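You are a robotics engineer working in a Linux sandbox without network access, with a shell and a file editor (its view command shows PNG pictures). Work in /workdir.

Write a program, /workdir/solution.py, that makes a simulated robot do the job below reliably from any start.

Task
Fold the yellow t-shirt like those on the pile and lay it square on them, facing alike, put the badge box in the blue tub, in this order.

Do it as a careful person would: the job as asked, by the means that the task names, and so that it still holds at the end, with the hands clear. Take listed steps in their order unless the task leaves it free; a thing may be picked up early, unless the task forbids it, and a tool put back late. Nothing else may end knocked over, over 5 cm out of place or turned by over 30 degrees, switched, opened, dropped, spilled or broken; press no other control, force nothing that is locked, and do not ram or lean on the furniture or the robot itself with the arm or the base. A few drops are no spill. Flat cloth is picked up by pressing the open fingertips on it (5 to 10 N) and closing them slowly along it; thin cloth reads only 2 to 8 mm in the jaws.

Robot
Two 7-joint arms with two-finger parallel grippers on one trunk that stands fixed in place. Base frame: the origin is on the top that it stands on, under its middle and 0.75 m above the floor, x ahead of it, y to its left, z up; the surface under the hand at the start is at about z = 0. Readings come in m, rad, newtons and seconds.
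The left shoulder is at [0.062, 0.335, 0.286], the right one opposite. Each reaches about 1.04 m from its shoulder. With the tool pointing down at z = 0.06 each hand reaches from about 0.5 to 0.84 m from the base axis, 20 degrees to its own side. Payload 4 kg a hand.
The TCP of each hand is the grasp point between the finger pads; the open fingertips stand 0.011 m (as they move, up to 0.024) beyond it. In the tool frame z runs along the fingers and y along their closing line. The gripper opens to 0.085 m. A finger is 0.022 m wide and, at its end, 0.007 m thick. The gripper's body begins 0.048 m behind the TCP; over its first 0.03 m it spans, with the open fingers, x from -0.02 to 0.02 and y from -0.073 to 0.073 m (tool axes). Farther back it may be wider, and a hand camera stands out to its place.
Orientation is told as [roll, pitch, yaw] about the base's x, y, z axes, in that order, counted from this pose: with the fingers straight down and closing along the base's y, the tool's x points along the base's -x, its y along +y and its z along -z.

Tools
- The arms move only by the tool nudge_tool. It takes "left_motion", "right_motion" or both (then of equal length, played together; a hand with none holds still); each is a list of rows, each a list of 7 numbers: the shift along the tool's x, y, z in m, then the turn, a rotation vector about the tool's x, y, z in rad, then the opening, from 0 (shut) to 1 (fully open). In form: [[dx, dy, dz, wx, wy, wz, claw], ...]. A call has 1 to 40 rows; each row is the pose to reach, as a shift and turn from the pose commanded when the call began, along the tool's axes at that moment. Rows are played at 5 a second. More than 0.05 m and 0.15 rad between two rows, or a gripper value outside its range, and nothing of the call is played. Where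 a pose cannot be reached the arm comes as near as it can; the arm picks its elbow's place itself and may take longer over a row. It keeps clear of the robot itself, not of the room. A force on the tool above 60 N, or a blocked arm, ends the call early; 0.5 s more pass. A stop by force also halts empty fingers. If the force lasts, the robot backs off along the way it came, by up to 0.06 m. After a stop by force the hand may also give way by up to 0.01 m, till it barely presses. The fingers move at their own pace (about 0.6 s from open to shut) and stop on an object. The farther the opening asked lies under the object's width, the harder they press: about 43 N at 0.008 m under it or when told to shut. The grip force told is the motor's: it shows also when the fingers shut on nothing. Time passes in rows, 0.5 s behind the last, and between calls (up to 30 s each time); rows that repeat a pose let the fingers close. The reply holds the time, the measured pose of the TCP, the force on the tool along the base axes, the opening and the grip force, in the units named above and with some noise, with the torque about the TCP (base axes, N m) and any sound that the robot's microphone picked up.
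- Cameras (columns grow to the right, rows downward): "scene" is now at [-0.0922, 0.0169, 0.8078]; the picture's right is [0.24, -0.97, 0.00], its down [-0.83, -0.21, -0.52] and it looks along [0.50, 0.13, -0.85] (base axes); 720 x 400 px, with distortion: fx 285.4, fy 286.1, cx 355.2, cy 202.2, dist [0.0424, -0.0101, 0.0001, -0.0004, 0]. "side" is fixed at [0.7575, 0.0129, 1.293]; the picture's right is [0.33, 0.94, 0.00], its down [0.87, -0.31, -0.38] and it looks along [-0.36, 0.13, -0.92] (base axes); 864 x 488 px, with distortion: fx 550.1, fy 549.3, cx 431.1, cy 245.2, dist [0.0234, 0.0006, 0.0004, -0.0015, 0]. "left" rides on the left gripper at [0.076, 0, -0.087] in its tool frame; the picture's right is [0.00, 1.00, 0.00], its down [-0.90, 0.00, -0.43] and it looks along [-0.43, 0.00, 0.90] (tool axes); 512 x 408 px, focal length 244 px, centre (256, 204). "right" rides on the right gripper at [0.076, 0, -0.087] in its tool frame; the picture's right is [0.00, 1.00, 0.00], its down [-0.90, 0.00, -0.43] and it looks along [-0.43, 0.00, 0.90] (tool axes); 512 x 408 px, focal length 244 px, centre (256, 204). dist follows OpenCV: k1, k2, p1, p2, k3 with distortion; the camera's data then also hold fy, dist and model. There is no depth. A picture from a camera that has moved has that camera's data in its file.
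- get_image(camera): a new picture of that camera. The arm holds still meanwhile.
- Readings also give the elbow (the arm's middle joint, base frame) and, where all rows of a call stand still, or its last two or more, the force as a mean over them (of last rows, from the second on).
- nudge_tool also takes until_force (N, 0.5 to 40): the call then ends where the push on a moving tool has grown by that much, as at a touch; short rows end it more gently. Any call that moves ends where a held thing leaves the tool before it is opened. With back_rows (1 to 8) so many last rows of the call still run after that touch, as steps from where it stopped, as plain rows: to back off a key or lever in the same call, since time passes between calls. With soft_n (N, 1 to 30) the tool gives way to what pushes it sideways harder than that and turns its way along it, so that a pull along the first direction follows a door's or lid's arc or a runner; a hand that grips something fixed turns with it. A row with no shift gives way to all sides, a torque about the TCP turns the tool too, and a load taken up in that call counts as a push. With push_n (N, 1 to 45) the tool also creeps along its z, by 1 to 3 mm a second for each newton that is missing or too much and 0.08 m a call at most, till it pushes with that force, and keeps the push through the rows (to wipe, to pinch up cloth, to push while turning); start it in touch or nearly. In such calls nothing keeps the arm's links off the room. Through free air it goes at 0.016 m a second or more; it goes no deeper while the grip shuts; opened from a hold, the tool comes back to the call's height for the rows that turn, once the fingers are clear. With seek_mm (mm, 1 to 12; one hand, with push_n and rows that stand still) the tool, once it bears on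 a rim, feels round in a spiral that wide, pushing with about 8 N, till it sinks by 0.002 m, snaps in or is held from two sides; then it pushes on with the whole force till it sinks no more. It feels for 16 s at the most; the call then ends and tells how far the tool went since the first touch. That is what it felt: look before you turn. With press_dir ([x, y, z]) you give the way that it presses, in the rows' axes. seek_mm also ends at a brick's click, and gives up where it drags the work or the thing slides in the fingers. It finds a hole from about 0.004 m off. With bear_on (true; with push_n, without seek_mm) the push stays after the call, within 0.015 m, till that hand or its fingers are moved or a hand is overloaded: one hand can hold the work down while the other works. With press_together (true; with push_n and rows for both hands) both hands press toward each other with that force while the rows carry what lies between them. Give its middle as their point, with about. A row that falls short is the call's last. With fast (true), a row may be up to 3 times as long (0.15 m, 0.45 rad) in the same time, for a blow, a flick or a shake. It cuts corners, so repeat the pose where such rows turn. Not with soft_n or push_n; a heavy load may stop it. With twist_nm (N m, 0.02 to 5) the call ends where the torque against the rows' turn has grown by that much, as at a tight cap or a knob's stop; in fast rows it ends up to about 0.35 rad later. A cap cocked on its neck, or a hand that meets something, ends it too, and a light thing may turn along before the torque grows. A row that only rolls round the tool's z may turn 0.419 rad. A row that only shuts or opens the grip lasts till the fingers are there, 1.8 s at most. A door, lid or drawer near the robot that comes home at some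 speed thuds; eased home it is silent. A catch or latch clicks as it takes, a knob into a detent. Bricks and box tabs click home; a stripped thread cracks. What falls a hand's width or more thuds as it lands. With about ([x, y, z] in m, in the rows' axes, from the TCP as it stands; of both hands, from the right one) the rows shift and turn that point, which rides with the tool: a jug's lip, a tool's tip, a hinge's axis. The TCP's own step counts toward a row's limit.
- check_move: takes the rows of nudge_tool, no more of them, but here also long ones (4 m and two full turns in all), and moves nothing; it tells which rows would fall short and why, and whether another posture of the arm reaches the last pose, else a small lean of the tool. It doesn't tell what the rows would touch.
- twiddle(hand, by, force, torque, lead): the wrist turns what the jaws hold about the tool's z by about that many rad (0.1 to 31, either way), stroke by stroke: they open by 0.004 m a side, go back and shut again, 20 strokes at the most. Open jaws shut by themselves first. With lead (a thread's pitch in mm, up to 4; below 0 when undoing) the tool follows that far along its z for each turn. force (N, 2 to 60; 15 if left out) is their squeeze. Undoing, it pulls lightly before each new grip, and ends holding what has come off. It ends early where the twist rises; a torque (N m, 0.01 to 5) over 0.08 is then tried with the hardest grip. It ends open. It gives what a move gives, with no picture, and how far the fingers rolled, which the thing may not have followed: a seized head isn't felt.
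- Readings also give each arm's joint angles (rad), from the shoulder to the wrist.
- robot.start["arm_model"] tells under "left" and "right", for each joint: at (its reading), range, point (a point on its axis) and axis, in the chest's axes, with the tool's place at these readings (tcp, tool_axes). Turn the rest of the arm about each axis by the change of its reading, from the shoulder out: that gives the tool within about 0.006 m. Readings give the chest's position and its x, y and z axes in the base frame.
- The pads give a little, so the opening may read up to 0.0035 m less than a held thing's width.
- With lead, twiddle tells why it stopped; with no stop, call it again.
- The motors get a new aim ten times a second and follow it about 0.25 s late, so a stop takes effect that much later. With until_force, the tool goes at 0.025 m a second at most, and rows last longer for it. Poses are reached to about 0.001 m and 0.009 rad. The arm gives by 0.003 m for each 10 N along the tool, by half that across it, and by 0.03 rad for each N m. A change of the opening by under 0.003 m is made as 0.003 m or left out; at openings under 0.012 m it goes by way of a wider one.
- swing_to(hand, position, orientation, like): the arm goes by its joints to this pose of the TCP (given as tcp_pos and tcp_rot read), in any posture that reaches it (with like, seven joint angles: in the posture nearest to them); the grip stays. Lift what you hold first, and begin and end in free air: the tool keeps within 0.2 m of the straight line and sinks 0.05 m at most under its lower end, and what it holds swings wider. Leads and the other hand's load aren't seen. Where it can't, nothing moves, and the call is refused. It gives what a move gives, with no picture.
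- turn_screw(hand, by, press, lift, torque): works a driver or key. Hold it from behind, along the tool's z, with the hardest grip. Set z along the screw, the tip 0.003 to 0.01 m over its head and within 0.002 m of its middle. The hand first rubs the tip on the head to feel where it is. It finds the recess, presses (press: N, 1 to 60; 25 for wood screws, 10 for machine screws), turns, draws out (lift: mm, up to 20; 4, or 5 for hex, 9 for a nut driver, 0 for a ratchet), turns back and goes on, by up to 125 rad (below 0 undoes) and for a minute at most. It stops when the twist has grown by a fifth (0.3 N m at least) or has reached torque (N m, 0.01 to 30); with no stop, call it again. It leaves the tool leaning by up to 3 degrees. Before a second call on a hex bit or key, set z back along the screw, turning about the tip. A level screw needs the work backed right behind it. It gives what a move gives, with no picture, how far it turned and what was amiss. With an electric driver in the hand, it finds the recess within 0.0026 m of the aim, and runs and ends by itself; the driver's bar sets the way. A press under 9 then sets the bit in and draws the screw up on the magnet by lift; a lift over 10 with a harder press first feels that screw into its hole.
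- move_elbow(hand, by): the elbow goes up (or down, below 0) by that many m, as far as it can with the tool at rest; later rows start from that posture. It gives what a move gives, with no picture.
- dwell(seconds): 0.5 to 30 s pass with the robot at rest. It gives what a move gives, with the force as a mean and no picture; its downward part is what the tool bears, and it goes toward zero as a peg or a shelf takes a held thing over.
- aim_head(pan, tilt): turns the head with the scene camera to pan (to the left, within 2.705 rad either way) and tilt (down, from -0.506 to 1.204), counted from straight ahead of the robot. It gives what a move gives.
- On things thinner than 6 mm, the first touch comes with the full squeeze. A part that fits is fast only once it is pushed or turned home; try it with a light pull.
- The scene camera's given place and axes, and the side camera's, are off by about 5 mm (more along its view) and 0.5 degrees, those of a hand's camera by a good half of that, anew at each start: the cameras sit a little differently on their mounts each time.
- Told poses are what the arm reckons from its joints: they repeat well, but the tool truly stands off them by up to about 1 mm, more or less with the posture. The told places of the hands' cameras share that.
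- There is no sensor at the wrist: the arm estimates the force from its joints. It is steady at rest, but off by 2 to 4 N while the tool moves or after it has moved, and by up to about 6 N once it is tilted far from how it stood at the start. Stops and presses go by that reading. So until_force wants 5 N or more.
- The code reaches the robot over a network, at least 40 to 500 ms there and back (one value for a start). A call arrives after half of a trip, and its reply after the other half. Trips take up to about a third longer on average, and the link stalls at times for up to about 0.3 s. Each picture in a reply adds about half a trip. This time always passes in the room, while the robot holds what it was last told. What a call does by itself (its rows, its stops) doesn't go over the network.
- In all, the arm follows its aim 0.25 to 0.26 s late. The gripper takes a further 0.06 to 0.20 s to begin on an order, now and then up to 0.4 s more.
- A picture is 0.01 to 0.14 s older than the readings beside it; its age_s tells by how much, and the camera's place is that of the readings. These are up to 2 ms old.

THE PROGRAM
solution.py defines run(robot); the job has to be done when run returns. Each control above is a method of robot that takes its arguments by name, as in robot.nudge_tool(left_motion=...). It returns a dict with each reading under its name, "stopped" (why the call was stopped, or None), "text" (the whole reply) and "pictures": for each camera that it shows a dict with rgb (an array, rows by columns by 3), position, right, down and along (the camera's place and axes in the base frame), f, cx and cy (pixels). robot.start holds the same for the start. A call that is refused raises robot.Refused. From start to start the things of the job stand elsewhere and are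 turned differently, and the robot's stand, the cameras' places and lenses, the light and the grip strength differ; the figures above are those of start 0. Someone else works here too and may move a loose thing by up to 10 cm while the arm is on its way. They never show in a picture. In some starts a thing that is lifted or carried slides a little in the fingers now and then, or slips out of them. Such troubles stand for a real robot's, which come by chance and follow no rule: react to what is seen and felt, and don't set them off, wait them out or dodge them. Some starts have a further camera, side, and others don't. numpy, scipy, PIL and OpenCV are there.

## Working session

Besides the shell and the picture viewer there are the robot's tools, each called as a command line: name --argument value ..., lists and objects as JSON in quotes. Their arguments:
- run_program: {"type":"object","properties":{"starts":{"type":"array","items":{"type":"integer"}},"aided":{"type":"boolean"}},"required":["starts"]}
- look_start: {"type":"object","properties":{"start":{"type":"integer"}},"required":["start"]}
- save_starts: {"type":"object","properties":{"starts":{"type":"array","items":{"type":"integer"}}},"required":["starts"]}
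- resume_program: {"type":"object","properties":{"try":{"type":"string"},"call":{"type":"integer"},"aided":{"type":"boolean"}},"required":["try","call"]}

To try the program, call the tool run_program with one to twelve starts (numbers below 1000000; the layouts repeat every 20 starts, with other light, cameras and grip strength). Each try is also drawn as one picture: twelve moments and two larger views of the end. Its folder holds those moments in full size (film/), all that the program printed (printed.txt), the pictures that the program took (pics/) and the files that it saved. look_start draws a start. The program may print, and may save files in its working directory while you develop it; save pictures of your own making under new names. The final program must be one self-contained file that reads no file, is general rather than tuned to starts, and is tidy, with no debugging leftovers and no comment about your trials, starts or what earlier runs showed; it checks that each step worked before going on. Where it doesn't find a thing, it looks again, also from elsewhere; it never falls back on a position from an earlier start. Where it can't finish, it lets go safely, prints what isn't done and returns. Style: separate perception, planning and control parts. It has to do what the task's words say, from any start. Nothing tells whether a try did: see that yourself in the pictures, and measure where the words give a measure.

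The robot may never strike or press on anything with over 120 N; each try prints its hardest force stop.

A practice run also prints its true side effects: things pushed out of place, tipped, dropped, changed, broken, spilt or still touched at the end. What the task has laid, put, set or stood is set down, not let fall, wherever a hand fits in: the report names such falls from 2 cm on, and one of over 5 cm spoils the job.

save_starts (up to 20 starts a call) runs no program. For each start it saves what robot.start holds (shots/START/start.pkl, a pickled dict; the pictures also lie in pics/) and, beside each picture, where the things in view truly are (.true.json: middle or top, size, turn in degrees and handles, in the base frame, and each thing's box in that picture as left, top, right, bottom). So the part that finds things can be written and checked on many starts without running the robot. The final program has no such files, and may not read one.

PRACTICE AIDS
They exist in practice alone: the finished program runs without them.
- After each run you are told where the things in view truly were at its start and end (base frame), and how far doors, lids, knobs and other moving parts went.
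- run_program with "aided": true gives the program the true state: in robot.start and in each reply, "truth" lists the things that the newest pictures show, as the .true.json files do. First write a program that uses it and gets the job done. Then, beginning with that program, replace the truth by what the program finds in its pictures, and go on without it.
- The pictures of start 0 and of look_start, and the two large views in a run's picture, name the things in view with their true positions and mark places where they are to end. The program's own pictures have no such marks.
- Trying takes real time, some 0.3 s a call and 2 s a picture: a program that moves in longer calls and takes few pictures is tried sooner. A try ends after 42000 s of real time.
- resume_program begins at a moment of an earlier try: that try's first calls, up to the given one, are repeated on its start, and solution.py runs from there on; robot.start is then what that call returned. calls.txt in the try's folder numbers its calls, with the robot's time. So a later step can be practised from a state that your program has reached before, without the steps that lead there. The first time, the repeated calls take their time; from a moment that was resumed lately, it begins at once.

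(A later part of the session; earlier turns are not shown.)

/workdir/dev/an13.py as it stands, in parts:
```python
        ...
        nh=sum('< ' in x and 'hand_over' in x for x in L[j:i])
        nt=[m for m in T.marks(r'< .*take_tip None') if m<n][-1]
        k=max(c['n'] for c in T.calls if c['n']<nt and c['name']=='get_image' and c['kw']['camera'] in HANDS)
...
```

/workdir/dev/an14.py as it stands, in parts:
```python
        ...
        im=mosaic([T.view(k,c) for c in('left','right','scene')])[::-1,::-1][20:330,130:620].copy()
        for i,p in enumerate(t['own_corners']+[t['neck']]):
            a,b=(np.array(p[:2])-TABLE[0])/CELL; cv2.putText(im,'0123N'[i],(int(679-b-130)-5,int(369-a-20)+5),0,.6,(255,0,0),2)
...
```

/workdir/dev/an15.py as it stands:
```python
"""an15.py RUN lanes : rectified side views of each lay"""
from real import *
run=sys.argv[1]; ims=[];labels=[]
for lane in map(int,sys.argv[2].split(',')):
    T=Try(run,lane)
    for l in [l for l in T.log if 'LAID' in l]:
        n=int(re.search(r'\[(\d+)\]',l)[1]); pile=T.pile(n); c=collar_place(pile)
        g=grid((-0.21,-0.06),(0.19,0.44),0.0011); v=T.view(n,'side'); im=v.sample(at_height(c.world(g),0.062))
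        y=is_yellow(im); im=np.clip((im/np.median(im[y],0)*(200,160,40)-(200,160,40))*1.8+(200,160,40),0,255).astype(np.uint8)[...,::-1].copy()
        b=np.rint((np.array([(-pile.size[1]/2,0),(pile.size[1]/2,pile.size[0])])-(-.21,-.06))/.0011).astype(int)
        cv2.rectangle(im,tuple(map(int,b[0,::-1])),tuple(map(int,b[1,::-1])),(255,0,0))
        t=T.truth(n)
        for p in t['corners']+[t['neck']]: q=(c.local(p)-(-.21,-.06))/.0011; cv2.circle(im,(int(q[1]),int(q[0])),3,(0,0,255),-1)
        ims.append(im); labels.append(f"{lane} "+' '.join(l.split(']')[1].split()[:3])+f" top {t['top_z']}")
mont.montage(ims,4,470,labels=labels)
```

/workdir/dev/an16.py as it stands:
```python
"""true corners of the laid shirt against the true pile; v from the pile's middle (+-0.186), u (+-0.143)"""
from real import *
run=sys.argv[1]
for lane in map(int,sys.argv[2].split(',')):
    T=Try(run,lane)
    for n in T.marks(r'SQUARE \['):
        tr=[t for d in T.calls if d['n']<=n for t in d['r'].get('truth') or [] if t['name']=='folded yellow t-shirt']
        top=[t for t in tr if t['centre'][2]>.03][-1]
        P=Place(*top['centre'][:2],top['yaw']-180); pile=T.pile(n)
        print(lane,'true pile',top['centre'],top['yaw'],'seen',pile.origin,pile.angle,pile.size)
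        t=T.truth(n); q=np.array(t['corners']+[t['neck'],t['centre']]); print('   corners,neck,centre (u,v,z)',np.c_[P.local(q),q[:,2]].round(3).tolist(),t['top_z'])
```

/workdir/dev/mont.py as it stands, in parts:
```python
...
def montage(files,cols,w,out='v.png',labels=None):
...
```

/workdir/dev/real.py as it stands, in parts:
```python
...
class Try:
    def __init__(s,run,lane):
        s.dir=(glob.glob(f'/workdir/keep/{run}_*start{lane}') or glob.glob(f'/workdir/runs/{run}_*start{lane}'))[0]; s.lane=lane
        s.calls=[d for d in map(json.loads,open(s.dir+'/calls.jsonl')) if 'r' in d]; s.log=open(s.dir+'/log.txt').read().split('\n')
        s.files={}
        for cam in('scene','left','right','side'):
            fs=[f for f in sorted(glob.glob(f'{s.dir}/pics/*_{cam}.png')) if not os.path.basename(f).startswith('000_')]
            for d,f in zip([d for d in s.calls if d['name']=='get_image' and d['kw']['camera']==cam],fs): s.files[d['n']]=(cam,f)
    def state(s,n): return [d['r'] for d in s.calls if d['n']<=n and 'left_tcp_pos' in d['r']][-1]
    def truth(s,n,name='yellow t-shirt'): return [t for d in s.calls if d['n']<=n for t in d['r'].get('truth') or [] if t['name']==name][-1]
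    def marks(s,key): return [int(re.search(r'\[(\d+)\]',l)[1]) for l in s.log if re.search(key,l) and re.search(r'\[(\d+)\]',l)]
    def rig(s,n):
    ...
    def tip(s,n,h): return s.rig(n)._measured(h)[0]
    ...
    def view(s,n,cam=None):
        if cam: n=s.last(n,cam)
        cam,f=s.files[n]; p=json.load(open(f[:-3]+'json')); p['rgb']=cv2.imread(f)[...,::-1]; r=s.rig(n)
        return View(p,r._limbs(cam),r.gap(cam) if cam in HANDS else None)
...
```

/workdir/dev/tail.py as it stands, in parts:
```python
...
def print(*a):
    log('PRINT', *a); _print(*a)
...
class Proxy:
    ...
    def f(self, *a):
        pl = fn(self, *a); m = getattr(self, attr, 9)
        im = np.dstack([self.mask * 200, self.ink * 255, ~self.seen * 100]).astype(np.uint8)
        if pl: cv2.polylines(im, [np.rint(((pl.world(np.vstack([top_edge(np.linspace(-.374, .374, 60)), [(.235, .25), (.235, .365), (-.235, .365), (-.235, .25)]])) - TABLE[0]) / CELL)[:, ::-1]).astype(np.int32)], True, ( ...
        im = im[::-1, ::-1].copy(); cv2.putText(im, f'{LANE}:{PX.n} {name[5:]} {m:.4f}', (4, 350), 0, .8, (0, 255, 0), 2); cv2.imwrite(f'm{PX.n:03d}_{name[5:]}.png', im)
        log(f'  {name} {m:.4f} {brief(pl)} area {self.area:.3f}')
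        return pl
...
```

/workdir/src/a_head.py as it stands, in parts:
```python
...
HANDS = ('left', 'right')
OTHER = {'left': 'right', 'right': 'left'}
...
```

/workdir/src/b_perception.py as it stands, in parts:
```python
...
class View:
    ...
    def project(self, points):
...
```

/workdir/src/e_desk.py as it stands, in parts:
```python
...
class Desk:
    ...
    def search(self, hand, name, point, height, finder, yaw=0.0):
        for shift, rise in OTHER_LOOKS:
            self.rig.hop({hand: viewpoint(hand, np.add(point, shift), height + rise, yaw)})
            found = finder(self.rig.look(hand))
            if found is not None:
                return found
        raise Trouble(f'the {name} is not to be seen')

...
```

View /workdir/sim/v1.png

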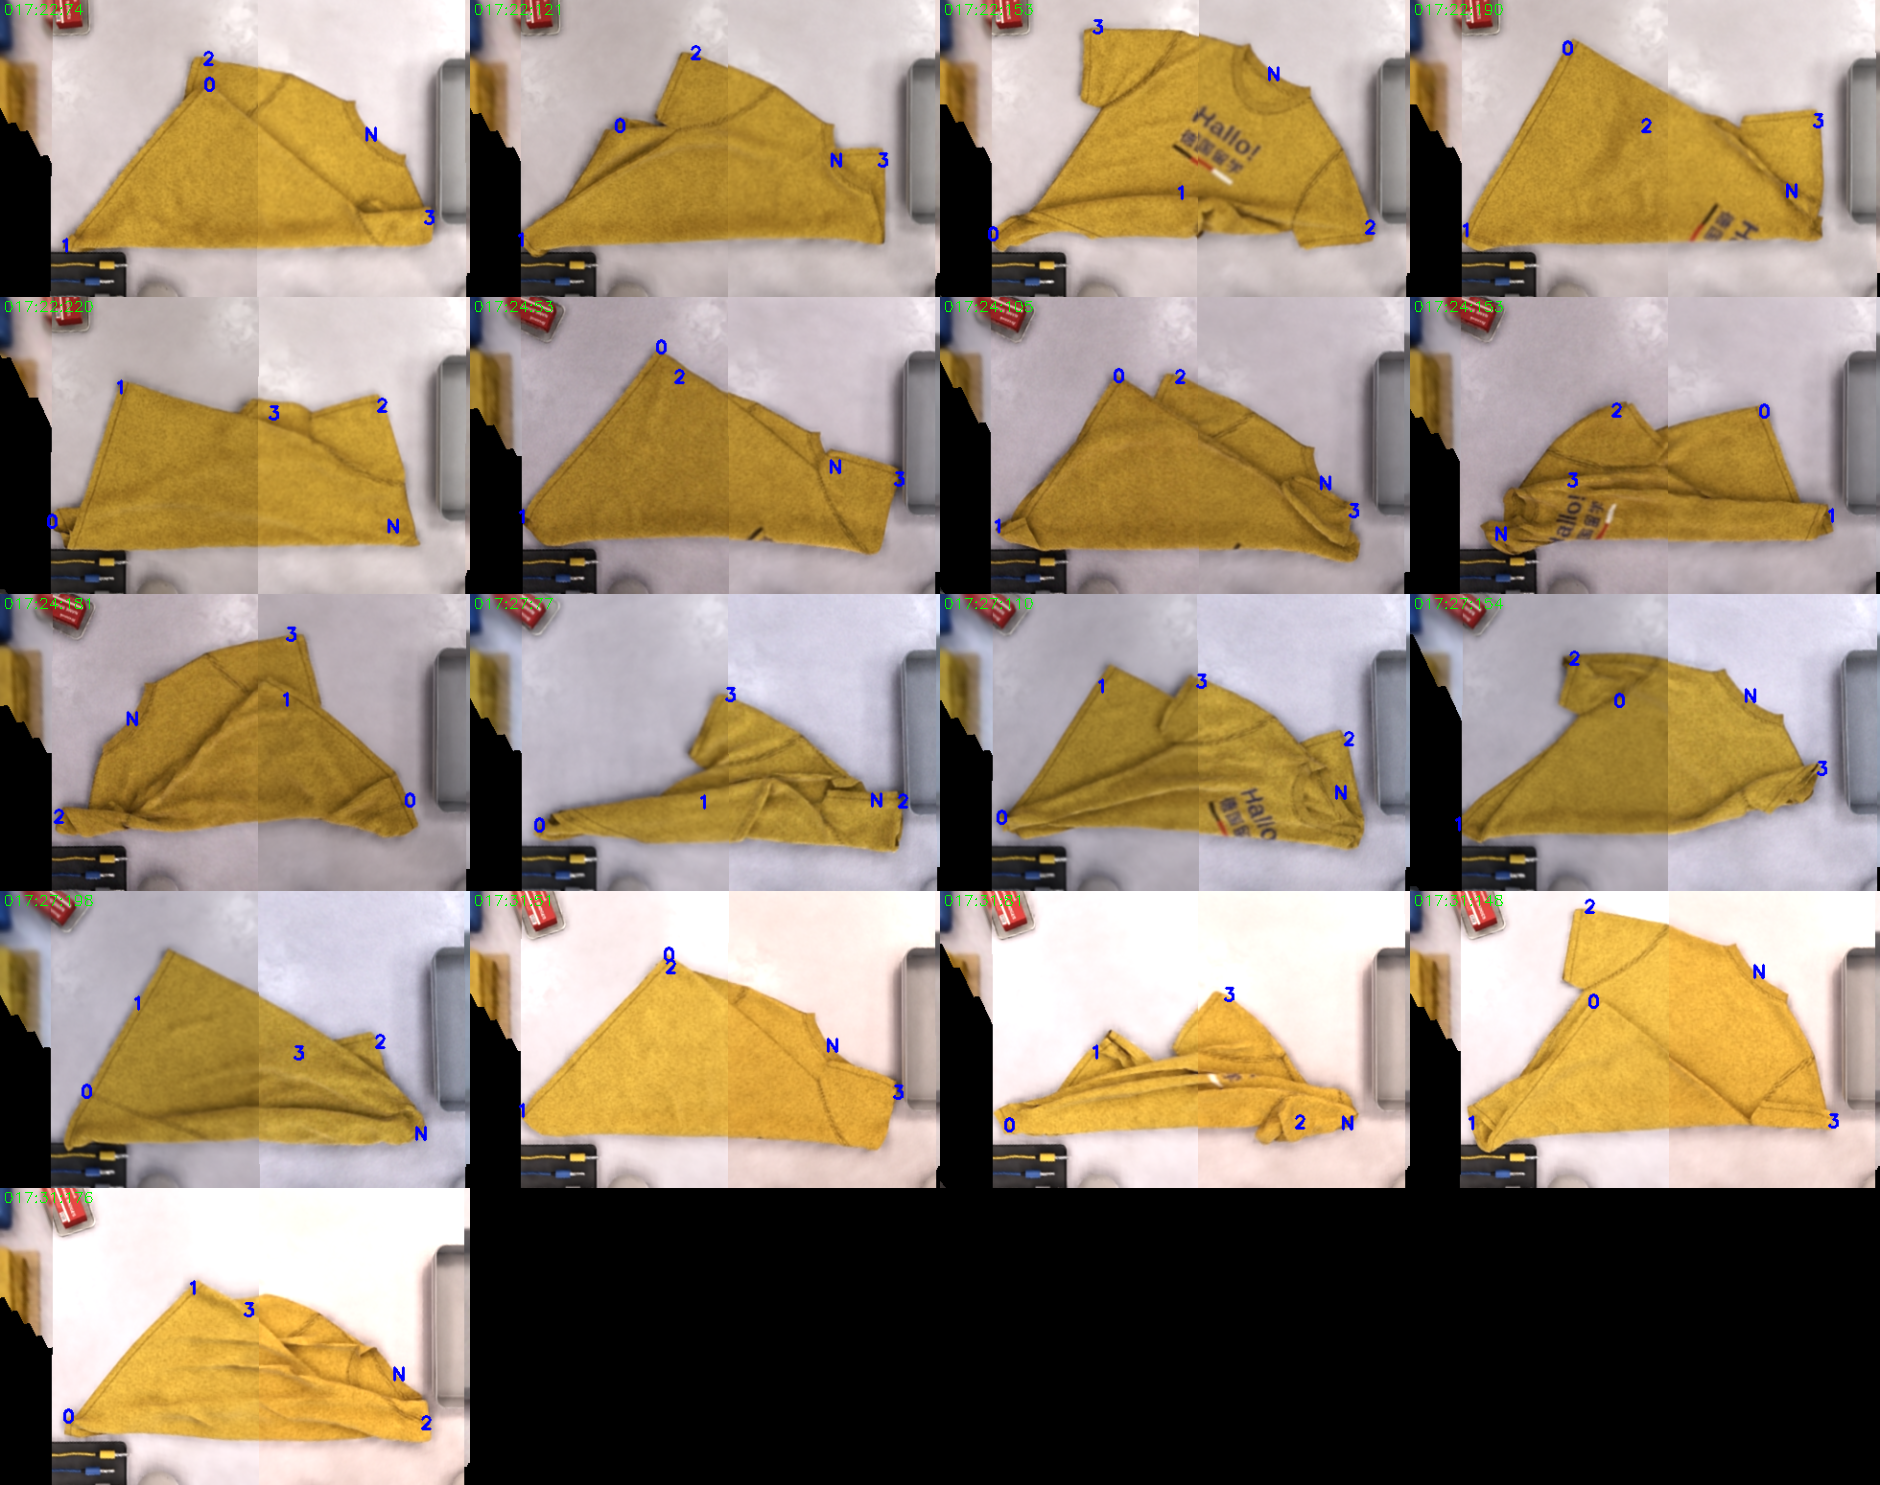

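View /workdir/sim/v.png

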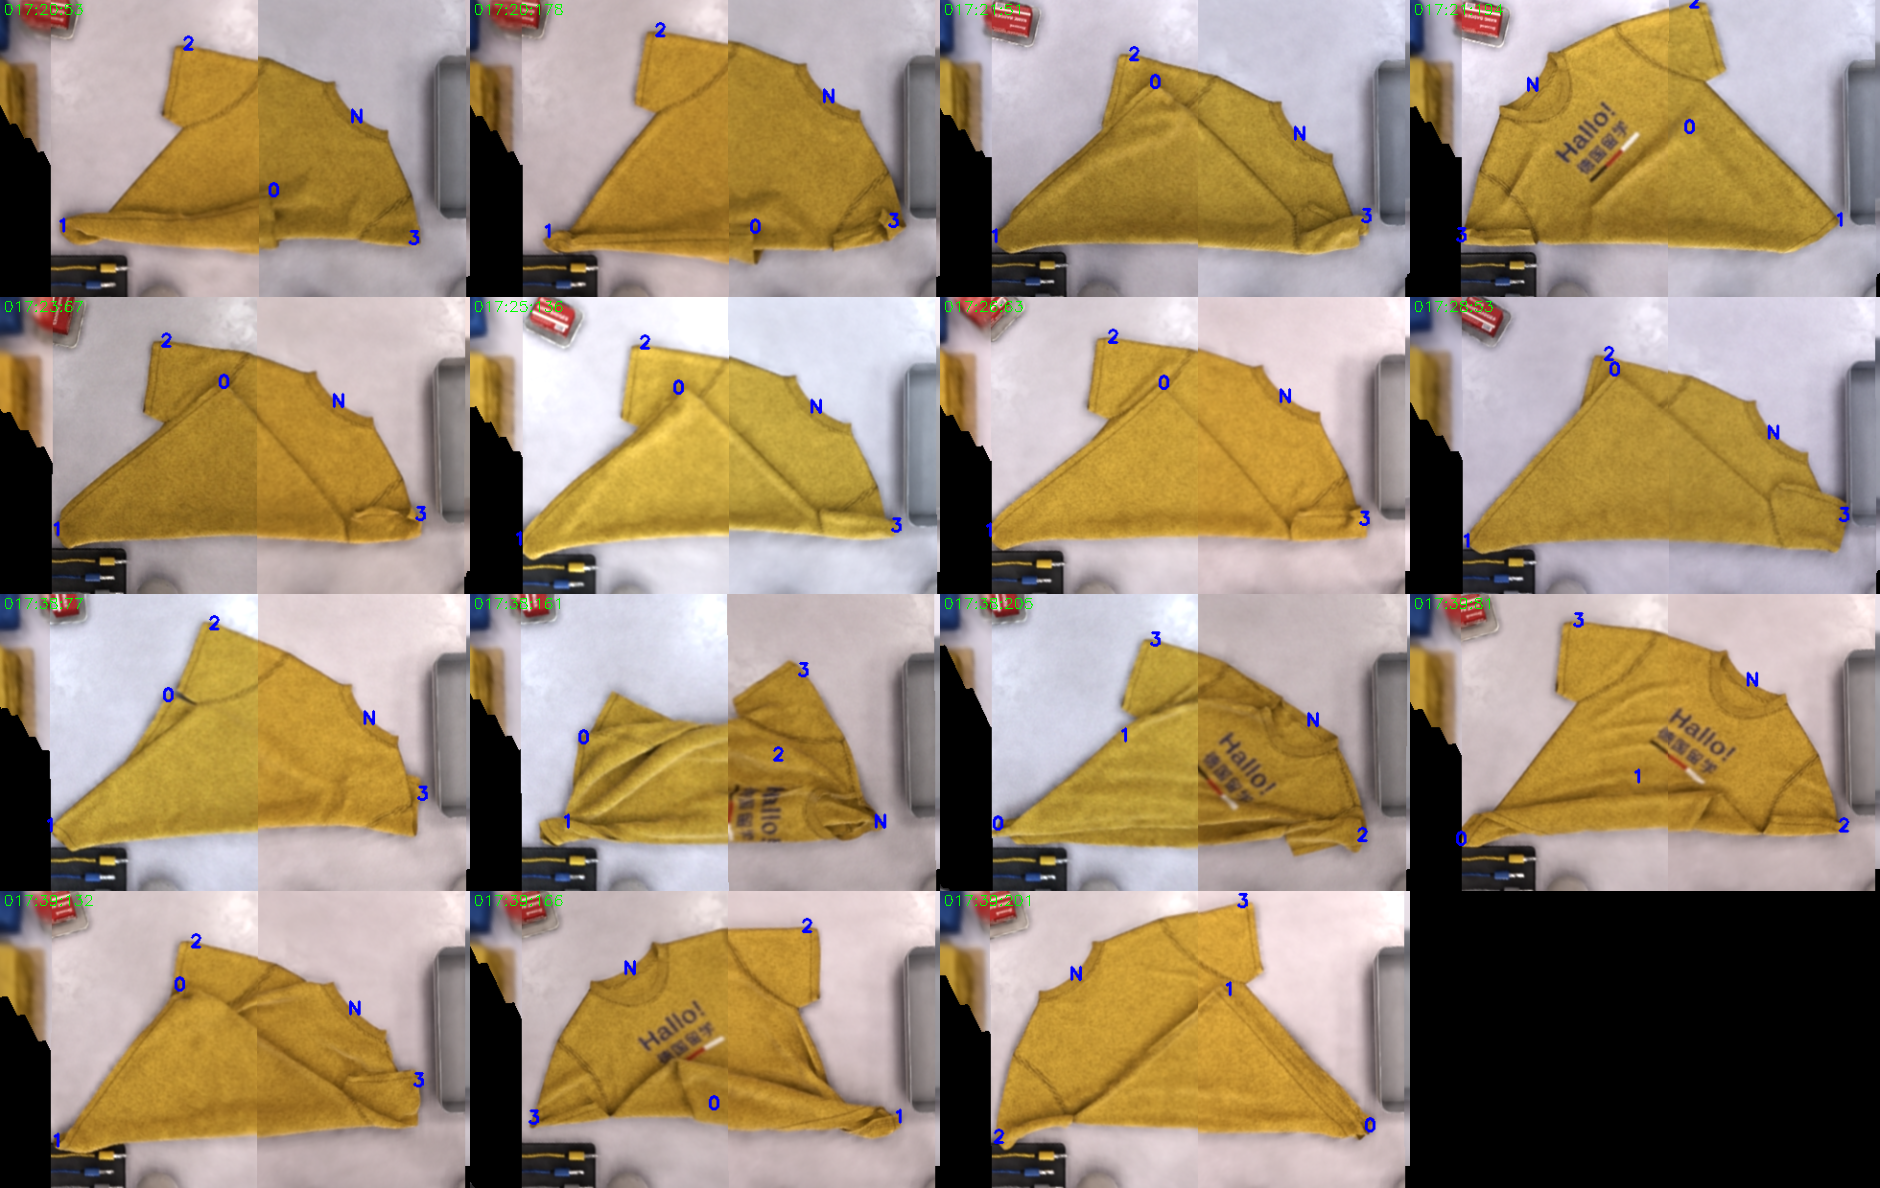

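```bash
cd /workdir/dev; python3 an16.py 017 20,21,23,25,26,28; python3 an15.py 017 20,21,23,25,26,28; cp ../sim/v.png ../sim/v1.png; python3 - <<'E'
import sys,glob,cv2; sys.path.insert(0,'/workdir/sim'); import mont
fs=sorted(glob.glob('/workdir/keep/017_*/relief*.png'))
mont.montage([cv2.imread(f) for f in fs],4,400,labels=[f[18:] for f in fs])
E
```

```text
20 true pile [0.374, 0.403, 0.035] 92.0 seen [0.375 0.399] 2.0 [0.365 0.289 0.044]
   corners,neck,centre (u,v,z) [[-0.132, 0.17, 0.051], [-0.157, -0.143, 0.053], [0.148, -0.137, 0.059], [0.147, 0.178, 0.071], [-0.001, -0.161, 0.047], [-0.004, 0.024, 0.058]] 0.104
20 true pile [0.375, 0.405, 0.035] 92.0 seen [0.377 0.4  ] 1.0 [0.366 0.289 0.044]
   corners,neck,centre (u,v,z) [[-0.115, 0.19, 0.079], [-0.144, -0.149, 0.064], [0.148, -0.143, 0.056], [0.139, 0.19, 0.067], [-0.007, -0.17, 0.047], [-0.0, 0.022, 0.058]] 0.09
21 true pile [0.376, 0.416, 0.035] 91.0 seen [0.378 0.414] 1.0 [0.361 0.285 0.043]
   corners,neck,centre (u,v,z) [[-0.141, 0.156, 0.077], [-0.146, -0.165, 0.062], [0.157, -0.14, 0.057], [0.134, 0.187, 0.074], [0.002, -0.17, 0.047], [-0.001, 0.016, 0.057]] 0.092
23 true pile [0.376, 0.406, 0.035] 92.0 seen [0.381 0.403] 1.0 [0.363 0.289 0.042]
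   corners,neck,centre (u,v,z) [[-0.118, 0.16, 0.063], [-0.124, -0.153, 0.067], [0.152, -0.131, 0.056], [0.144, 0.194, 0.071], [-0.005, -0.159, 0.047], [0.002, 0.026, 0.059]] 0.099
25 true pile [0.376, 0.409, 0.035] 92.0 seen [0.375 0.407] 1.0 [0.37  0.293 0.045]
   corners,neck,centre (u,v,z) [[-0.111, 0.203, 0.082], [-0.147, -0.149, 0.062], [0.146, -0.144, 0.058], [0.15, 0.184, 0.071], [-0.013, -0.163, 0.047], [-0.001, 0.027, 0.058]] 0.092
26 true pile [0.376, 0.406, 0.035] 92.0 seen [0.379 0.41 ] 1.0 [0.366 0.289 0.045]
   corners,neck,centre (u,v,z) [[-0.134, 0.177, 0.071], [-0.142, -0.157, 0.063], [0.147, -0.136, 0.056], [0.136, 0.193, 0.057], [-0.007, -0.163, 0.047], [-0.008, 0.026, 0.057]] 0.092
28 true pile [0.378, 0.413, 0.035] 92.0 seen [0.381 0.414] 2.0 [0.361 0.283 0.043]
   corners,neck,centre (u,v,z) [[-0.142, 0.158, 0.077], [-0.155, -0.134, 0.047], [0.145, -0.135, 0.046], [0.129, 0.187, 0.073], [-0.017, -0.147, 0.047], [-0.004, 0.017, 0.058]] 0.092
```

View /workdir/sim/v1.png

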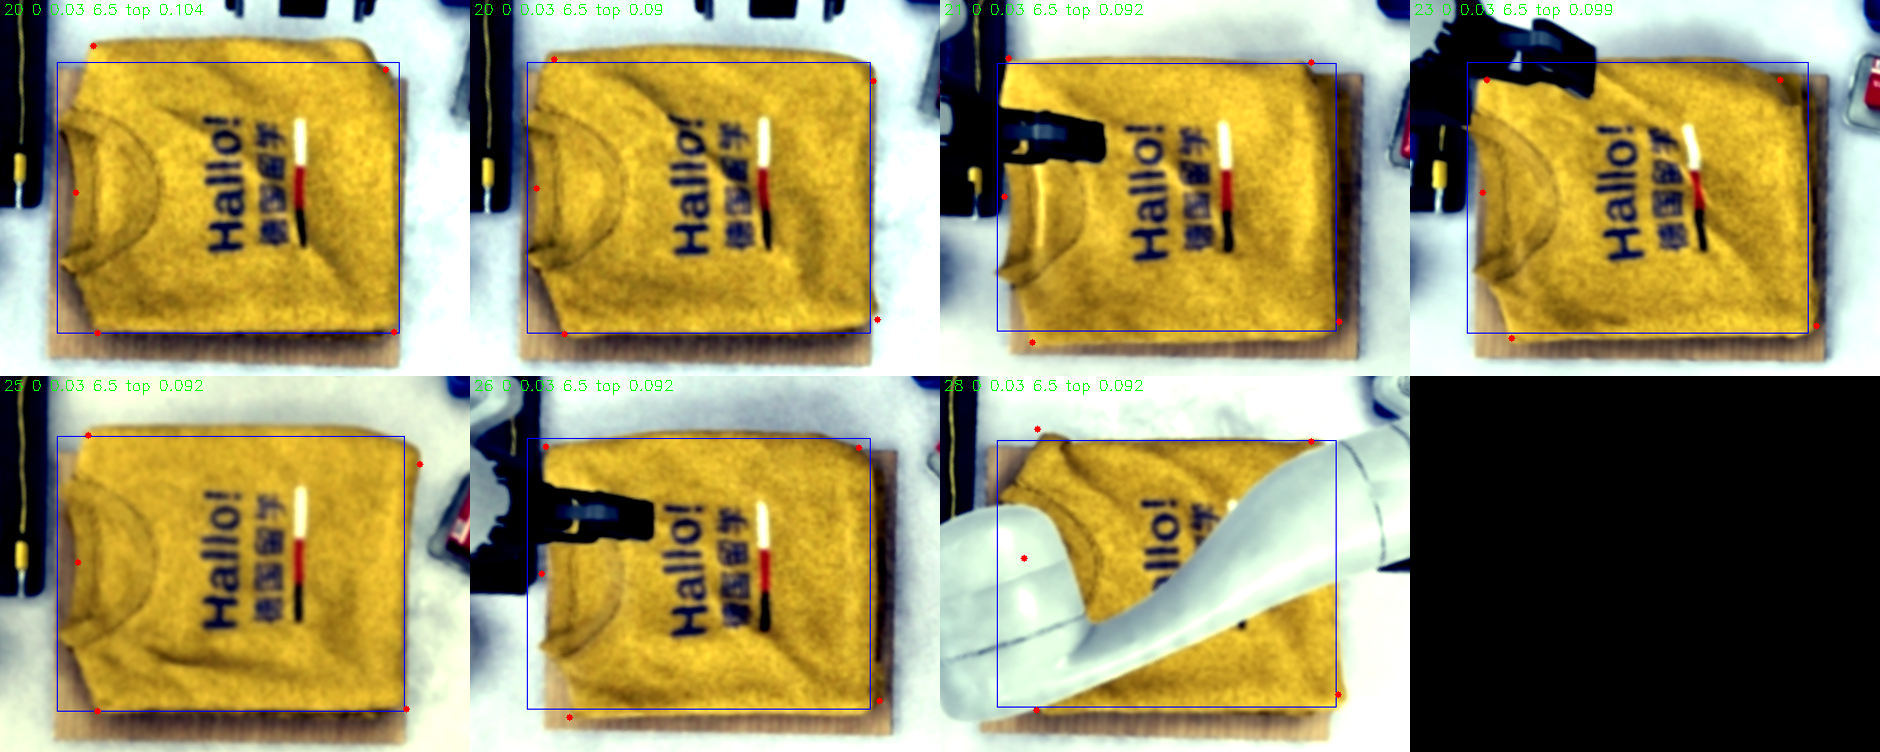

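View /workdir/sim/v.png

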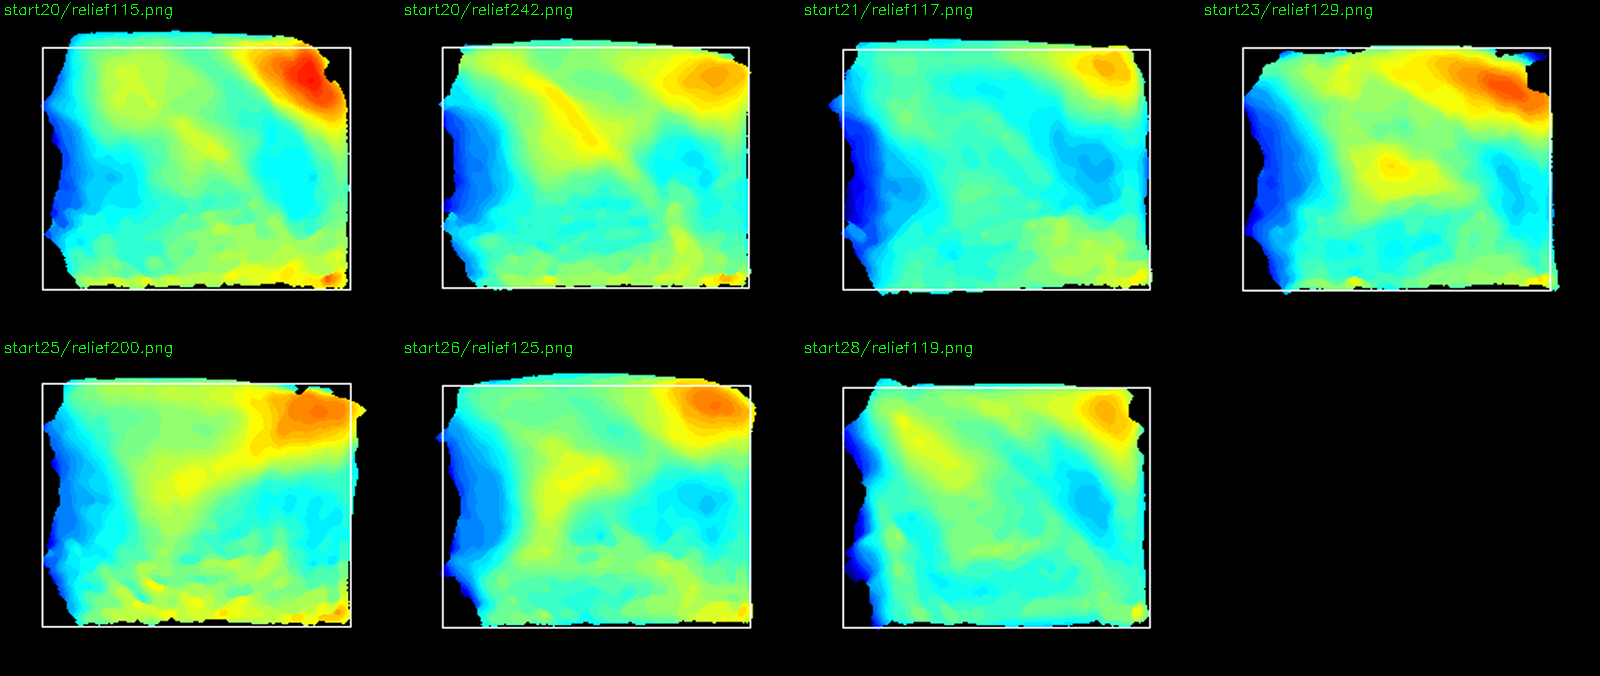

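```bash
cd /workdir/dev; cat > an18.py <<'E'
"""an18.py RUN:lane:n ... last look before the last grip (n = take_corners mark): level and head view with true corners and chosen tip"""
from real import *
ims=[];labs=[]
for spec in sys.argv[1:]:
    run,lane,n=spec.split(':'); T=Try(run,int(lane)); n=int(n)
    nt=[m for m in T.marks(r'< .*take_tip None') if m<n][-1]
    k=max(c['n'] for c in T.calls if c['n']<nt and c['name']=='get_image' and c['kw']['camera'] in HANDS)
    taker=T.files[k][0]; t=T.truth(k); G=T.tip(nt,taker); H=T.tip(nt,OTHER[taker])
    l=[l for l in T.log if 'find_tip [' in l and int(re.search(r'\[(\d+)\]',l)[1])<=nt][-1]; tip=np.array([float(x) for x in l.split('find_tip [')[1].strip('] ').split()])
    print(spec,'H',H,'tip',tip,'corners',np.array(t['own_corners']+[t['neck']]).round(3).tolist())
    row=[]
    for v in (T.view(k),T.view(k,'scene')):
        s=3 if not v.on_hand else 1
        im=cv2.resize(np.uint8(np.clip(v.rgb*1.2,0,255))[...,::-1].copy(),None,fx=s,fy=s)
        for i,p in enumerate(t['own_corners']+[t['neck']]):
            a,b=v.project(np.array(p))*s; cv2.putText(im,'0123N'[i],(int(a)-5,int(b)+5),0,.6,(255,0,0),2)
        a,b=(v.project(tip)*s).astype(int); cv2.circle(im,(a,b),4,(0,0,255),-1)
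        im=cv2.copyMakeBorder(im,300,300,300,300,0)[b+300-150:b+300+150,a+300-150:a+300+150]
        row.append(im[::-1,::-1] if v.on_hand else im)
    ims.append(np.hstack(row)); labs.append(spec)
mont.montage(ims,3,620,labels=labs)
E
python3 an18.py 017:24:53 017:31:51 017:22:121 017:22:190 017:27:110 017:39:132 017:20:53 017:21:51 017:23:67 017:26:63 017:28:53 017:38:77 017:27:77 017:27:198 017:38:161
```

```text
017:24:53 H [0.601 0.082 0.971] tip [0.607 0.087 0.237] corners [[0.626, 0.018, 0.522], [0.618, 0.098, 0.977], [0.527, 0.164, 0.455], [0.633, 0.145, 0.204], [0.572, 0.113, 0.301]]
017:31:51 H [0.602 0.078 0.969] tip [0.601 0.09  0.237] corners [[0.661, 0.023, 0.519], [0.625, 0.104, 0.975], [0.526, 0.111, 0.45], [0.636, 0.146, 0.202], [0.579, 0.107, 0.298]]
017:22:121 H [0.601 0.078 0.969] tip [0.603 0.089 0.235] corners [[0.541, 0.031, 0.549], [0.582, 0.102, 0.999], [0.595, 0.094, 0.443], [0.632, 0.132, 0.207], [0.634, 0.032, 0.293]]
017:22:190 H [0.6   0.081 0.97 ] tip [0.623 0.08  0.255] corners [[0.669, 0.068, 0.563], [0.609, 0.102, 0.992], [0.584, 0.093, 0.429], [0.624, 0.111, 0.227], [0.552, 0.079, 0.297]]
017:27:110 H [0.599 0.082 0.97 ] tip [0.582 0.1   0.249] corners [[0.58, 0.102, 0.985], [0.681, 0.054, 0.592], [0.579, 0.12, 0.211], [0.563, 0.031, 0.409], [0.668, 0.067, 0.268]]
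017:39:132 H [0.601 0.079 0.971] tip [0.621 0.08  0.268] corners [[0.59, 0.105, 0.597], [0.568, 0.103, 1.002], [0.6, 0.102, 0.424], [0.668, 0.046, 0.225], [0.59, 0.162, 0.283]]
017:20:53 H [0.6   0.078 0.97 ] tip [0.653 0.066 0.247] corners [[0.647, 0.135, 0.535], [0.614, 0.095, 0.978], [0.577, 0.067, 0.441], [0.63, 0.01, 0.2], [0.547, 0.093, 0.296]]
017:21:51 H [0.601 0.079 0.969] tip [0.618 0.082 0.237] corners [[0.663, 0.004, 0.536], [0.609, 0.103, 0.986], [0.535, 0.085, 0.437], [0.606, 0.044, 0.196], [0.659, 0.185, 0.299]]
017:23:67 H [0.6   0.081 0.97 ] tip [0.62  0.134 0.254] corners [[0.656, 0.129, 0.54], [0.599, 0.11, 0.984], [0.561, 0.17, 0.45], [0.582, 0.043, 0.204], [0.568, 0.086, 0.301]]
017:26:63 H [0.602 0.079 0.969] tip [0.634 0.078 0.233] corners [[0.661, 0.08, 0.529], [0.603, 0.083, 0.999], [0.605, 0.174, 0.435], [0.625, 0.042, 0.193], [0.547, 0.054, 0.287]]
017:28:53 H [0.599 0.08  0.97 ] tip [0.621 0.081 0.233] corners [[0.536, 0.036, 0.55], [0.583, 0.086, 0.994], [0.51, 0.108, 0.433], [0.615, 0.082, 0.195], [0.638, 0.178, 0.289]]
017:38:77 H [0.599 0.08  0.97 ] tip [0.58  0.099 0.227] corners [[0.542, 0.039, 0.554], [0.606, 0.1, 0.989], [0.613, 0.126, 0.427], [0.576, 0.14, 0.202], [0.623, 0.085, 0.281]]
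017:27:77 H [0.599 0.082 0.971] tip [0.619 0.089 0.258] corners [[0.57, 0.114, 0.994], [0.555, 0.115, 0.584], [0.659, 0.075, 0.218], [0.577, 0.126, 0.409], [0.554, 0.091, 0.259]]
017:27:198 H [0.599 0.081 0.97 ] tip [0.597 0.078 0.273] corners [[0.618, 0.099, 0.927], [0.645, 0.088, 0.69], [0.676, 0.072, 0.291], [0.485, 0.086, 0.403], [0.564, 0.032, 0.248]]
017:38:161 H [0.601 0.082 0.97 ] tip [0.614 0.084 0.289] corners [[0.585, 0.045, 0.687], [0.574, 0.084, 0.887], [0.518, 0.095, 0.4], [0.616, 0.203, 0.285], [0.573, 0.056, 0.253]]
```

View /workdir/sim/v.png

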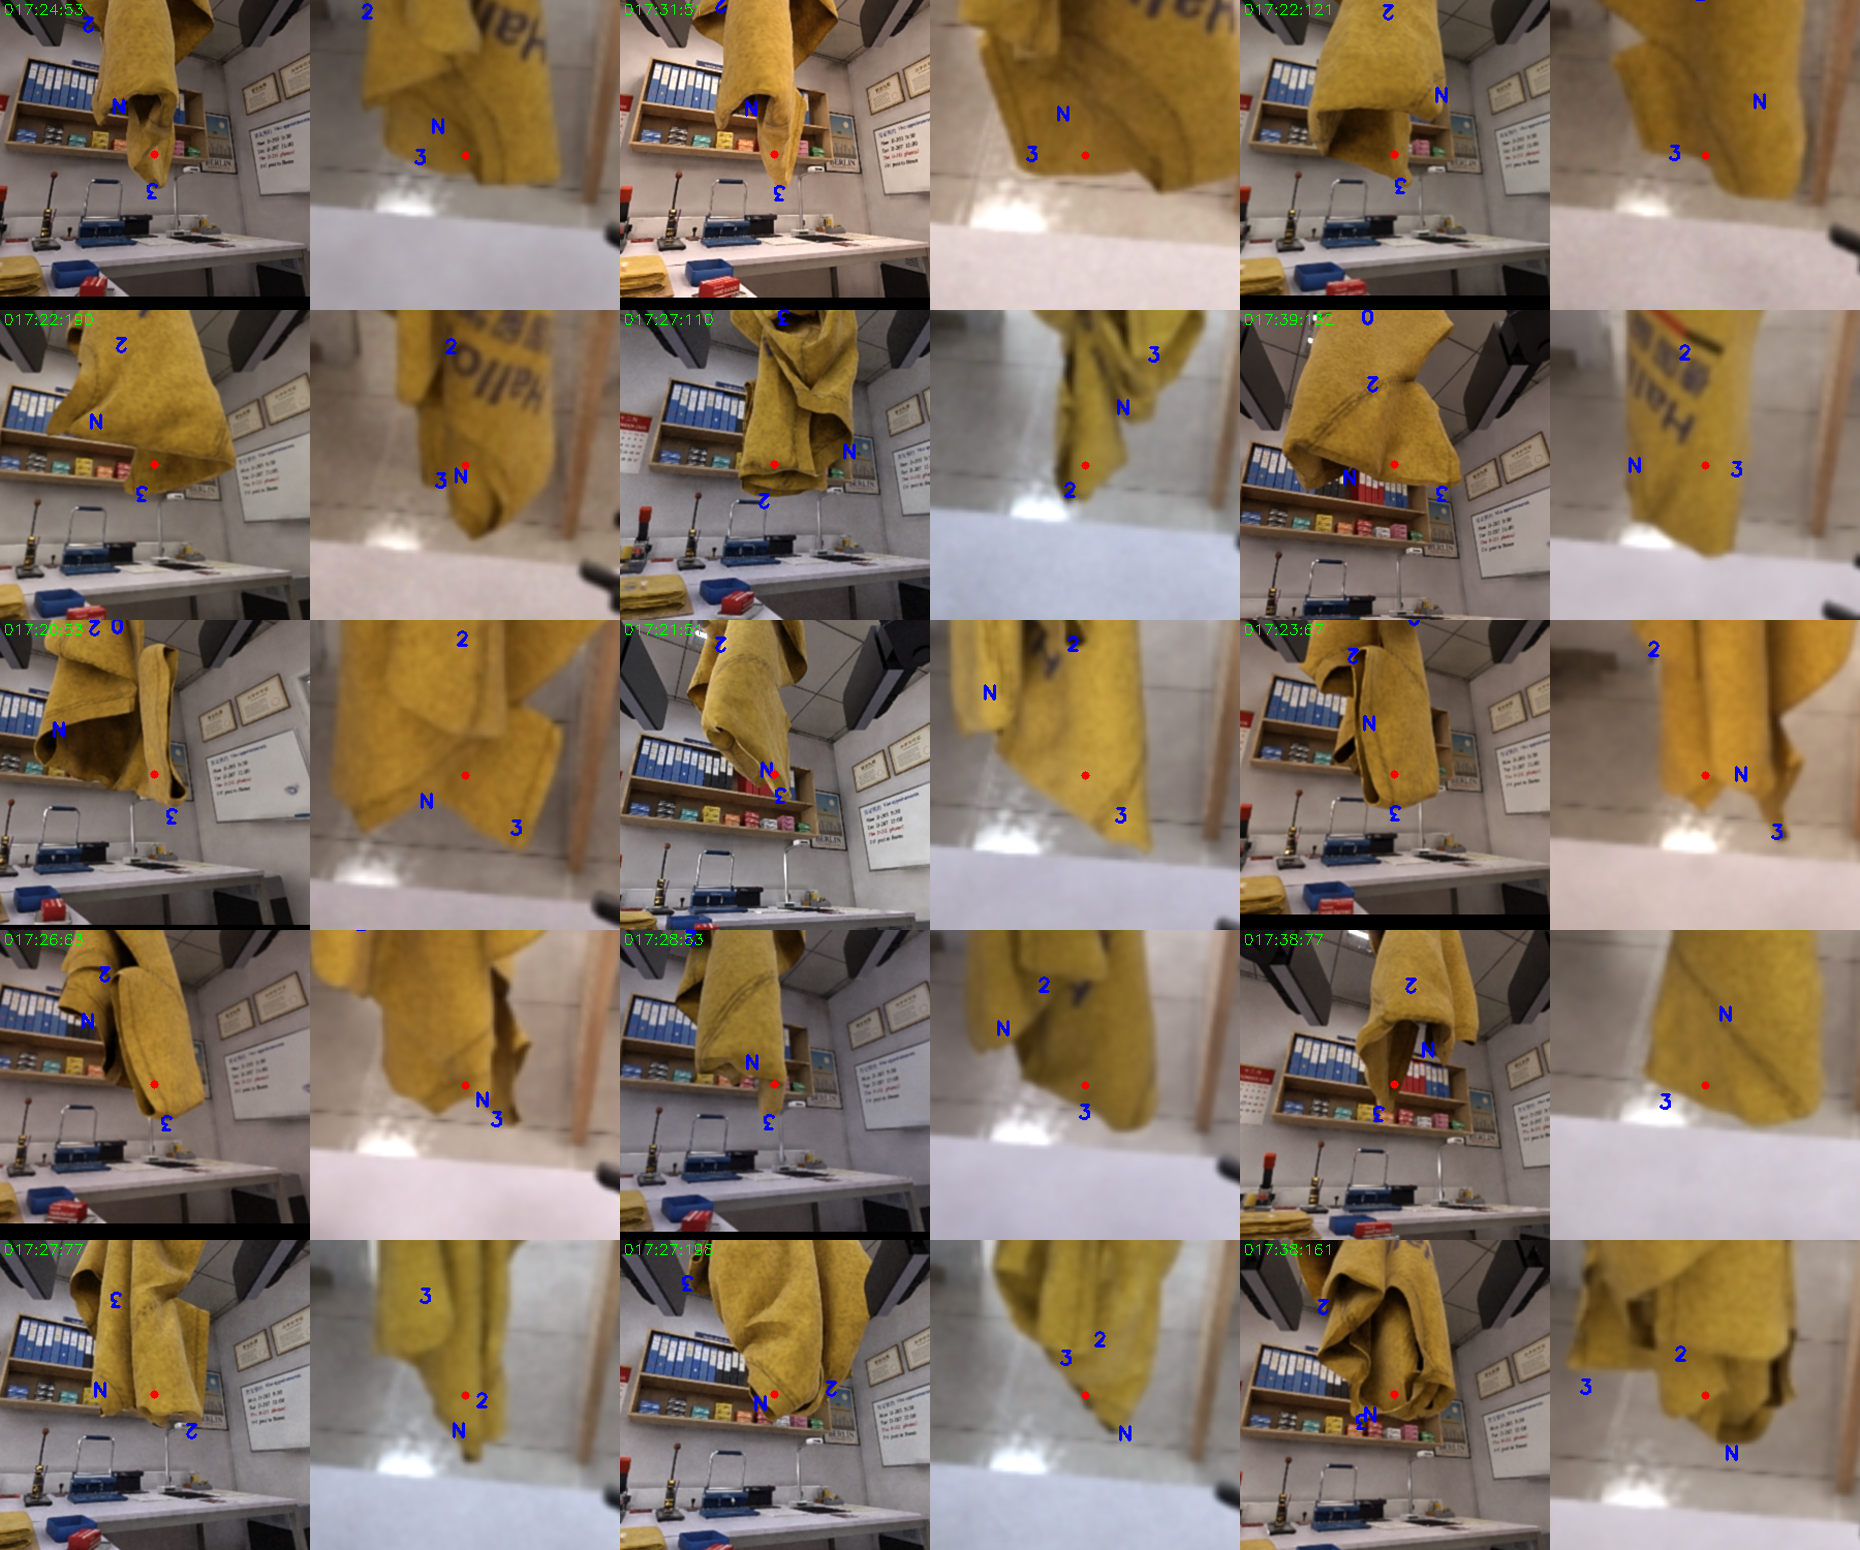

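```bash
cd /workdir/dev; python3 pick.py 017@20,21,22,23,24,25,26,28,38,39 5 370 '< .* spread None:side:150,60,750,488' '< .* fold_in_half None:side:150,60,750,488'; cd ..; sed -n '/> \[27\]/,/PUT DOWN/p' keep/017_start25/log.txt | grep -vE "get_image" | cut -c1-190 | head -90
```

```text
> [27] t=54.7 next_step
   [28] nudge_tool 9 {'fast': True} t=58.3 dt=3.6 real=2 00:39 
        l [0.431 0.34  0.445] F[ 1.4 -0.4 -0.5] w=0.0853 g=0.0 q[-0.1  0.1 -0.1  1.3  0.   1.7 -1.6]
        r [ 0.43  -0.1    0.444] F[ 1.5 -1.9 -0.8] w=0.0853 g=0.1 q[ 1.   0.3  0.7  1.1 -0.2  1.8 -1.9]
  find_print 9.0000 None area 0.037
  find_neck 9.0000 None area 0.037
> [31] lay_doubled
> [31] pick_up
   [32] nudge_tool 8 {'fast': True} t=63.7 dt=5.4 real=3 00:39 
        l [0.421 0.6   0.424] F[ 0.2 -0.5  0.4] w=0.0853 g=0.1 q[-0.7  0.3 -0.2  1.1  0.1  1.7 -0. ]
        r [ 0.429 -0.44   0.354] F[ 2.5  0.6 -1. ] w=0.0853 g=0.1 q[-0.6  0.2 -0.4  1.5  0.1  1.5 -0.1]
   [34] nudge_tool 7  t=71.6 dt=7.9 real=137 00:41 
        r [ 0.389 -0.364  0.109] F[ 3.   0.4 -0.6] w=0.0068 g=22.9 q[-0.4  0.4 -0.4  2.2  0.2  0.6 -0.3]
< [34] t=71.6 pick_up right
> [34] hang_up
   [35] nudge_tool 19 {'fast': True} t=76.1 dt=4.5 real=99 00:43 
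        r [ 0.584 -0.097  0.854] F[ 4.1 -0.7  0. ] w=0.0065 g=20.4 q[-0.3  0.2 -0.6  0.6 -0.4  1.1  0.4]
   [36] swing_to   t=81.1 dt=5.0 real=76 00:44 
        l [0.505 0.303 0.352] F[ 0.5 -1.8  2.9] w=0.0853 g=0.1 q[-0.6  0.6  0.1  2.  -1.3  1.7 -0.5]
< [36] t=81.1 turn_level None
< [36] t=81.1 hang_up None
> [36] take_corners
> [36] take_tip
> [36] find_tip
< [38] t=81.1 hanging_tip [ 0.6   -0.149  0.293]
< [40] t=81.1 hanging_tip [ 0.601 -0.148  0.293]
< [40] t=81.1 find_tip [ 0.601 -0.148  0.293]
   [41] nudge_tool 9 {'fast': True} t=86.0 dt=4.9 real=68 00:45 
        l [ 0.598 -0.145  0.294] F[ 0.9 -1.1  2.5] w=0.0025 g=43.1 q[ 0.3  0.8 -0.3  1.8 -2.4  1.1 -0.2]
< [41] t=86.0 take_tip None
> [41] hand_over
   [42] nudge_tool 20 {'fast': True} t=90.7 dt=4.7 real=118 00:47 
        l [0.583 0.097 0.967] F[ 1.6 -1.5  2.4] w=0.0025 g=42.7 q[ 0.1  0.2  0.1  0.6 -1.1  0.9  0.7]
        r [ 0.59  -0.048  0.446] F[ 4.1 -0.1  1.6] w=0.0047 g=43.5 q[-0.6  0.6 -0.9  1.9 -1.7  0.8 -0.6]
   [43] nudge_tool 8 {'fast': True} t=94.7 dt=4.0 real=68 00:49 
        r [ 0.519 -0.096  0.26 ] F[ 4.7 -2.6  0. ] w=0.085 g=0.0 q[-0.4  0.9 -0.4  2.2 -1.8  1.3  0. ]
< [43] t=94.7 hand_over None
> [43] take_tip
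> [43] find_tip
< [45] t=94.7 hanging_tip [0.64  0.072 0.249]
< [47] t=94.7 hanging_tip [0.575 0.17  0.278]
   [49] nudge_tool 1 {'fast': True} t=98.4 dt=3.7 real=26 00:50 
        r [ 0.519 -0.096  0.18 ] F[ 5.6 -1.   3.4] w=0.085 g=0.1 q[-0.4  1.1 -0.4  2.2 -1.8  1.3  0.2]
< [51] t=98.4 hanging_tip [0.653 0.13  0.281]
< [53] t=98.4 hanging_tip [0.647 0.127 0.279]
< [53] t=98.4 find_tip [0.65  0.128 0.28 ]
   [54] nudge_tool 7 {'fast': True} t=106.9 dt=8.5 real=114 00:52 
        r [0.649 0.125 0.28 ] F[3.5 0.2 2.4] w=0.0043 g=7.3 q[ 0.   1.  -0.5  1.7 -2.2  0.9 -0.1]
< [54] t=106.9 take_tip None
> [54] hand_over
   [55] nudge_tool 21 {'fast': True} t=112.0 dt=5.1 real=98 00:53 
        l [0.589 0.074 0.318] F[ 1.9 -0.4  3.1] w=0.0025 g=42.8 q[-0.1  0.7 -0.1  2.  -1.9  1.4 -0.4]
        r [ 0.584 -0.098  0.967] F[ 6.2 -0.7  0.1] w=0.0043 g=7.2 q[-0.1  0.2 -0.2  0.6 -0.9  0.9  0.6]
   [56] nudge_tool 7 {'fast': True} t=114.9 dt=2.9 real=52 00:54 
        l [0.518 0.096 0.261] F[ 1.  -3.   3.9] w=0.0853 g=0.1 q[-0.2  0.8 -0.1  2.3 -1.9  1.5 -0.1]
< [56] t=114.9 hand_over None
> [56] take_tip
> [56] find_tip
   [58] nudge_tool 1 {'fast': True} t=116.3 dt=1.4 real=18 00:55 
        l [0.518 0.094 0.183] F[ 2.6 -2.7  9.2] w=0.0853 g=0.0 q[-0.2  1.1 -0.1  2.2 -1.9  1.6  0.1]
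< [60] t=116.3 hanging_tip None
< [62] t=116.3 hanging_tip None
< [64] t=116.3 hanging_tip None
< [66] t=116.3 hanging_tip None
< [68] t=116.3 hanging_tip None
< [70] t=116.3 hanging_tip None
< [72] t=116.3 hanging_tip None
< [72] t=116.3 find_tip TROUBLE the end of the hanging shirt is not to be seen
< [72] t=116.3 take_tip TROUBLE the end of the hanging shirt is not to be seen
< [72] t=116.3 take_corners TROUBLE the end of the hanging shirt is not to be seen
< [72] t=116.3 lay_doubled TROUBLE the end of the hanging shirt is not to be seen
PRINT Trying again: the end of the hanging shirt is not to be seen.
PUT DOWN
```

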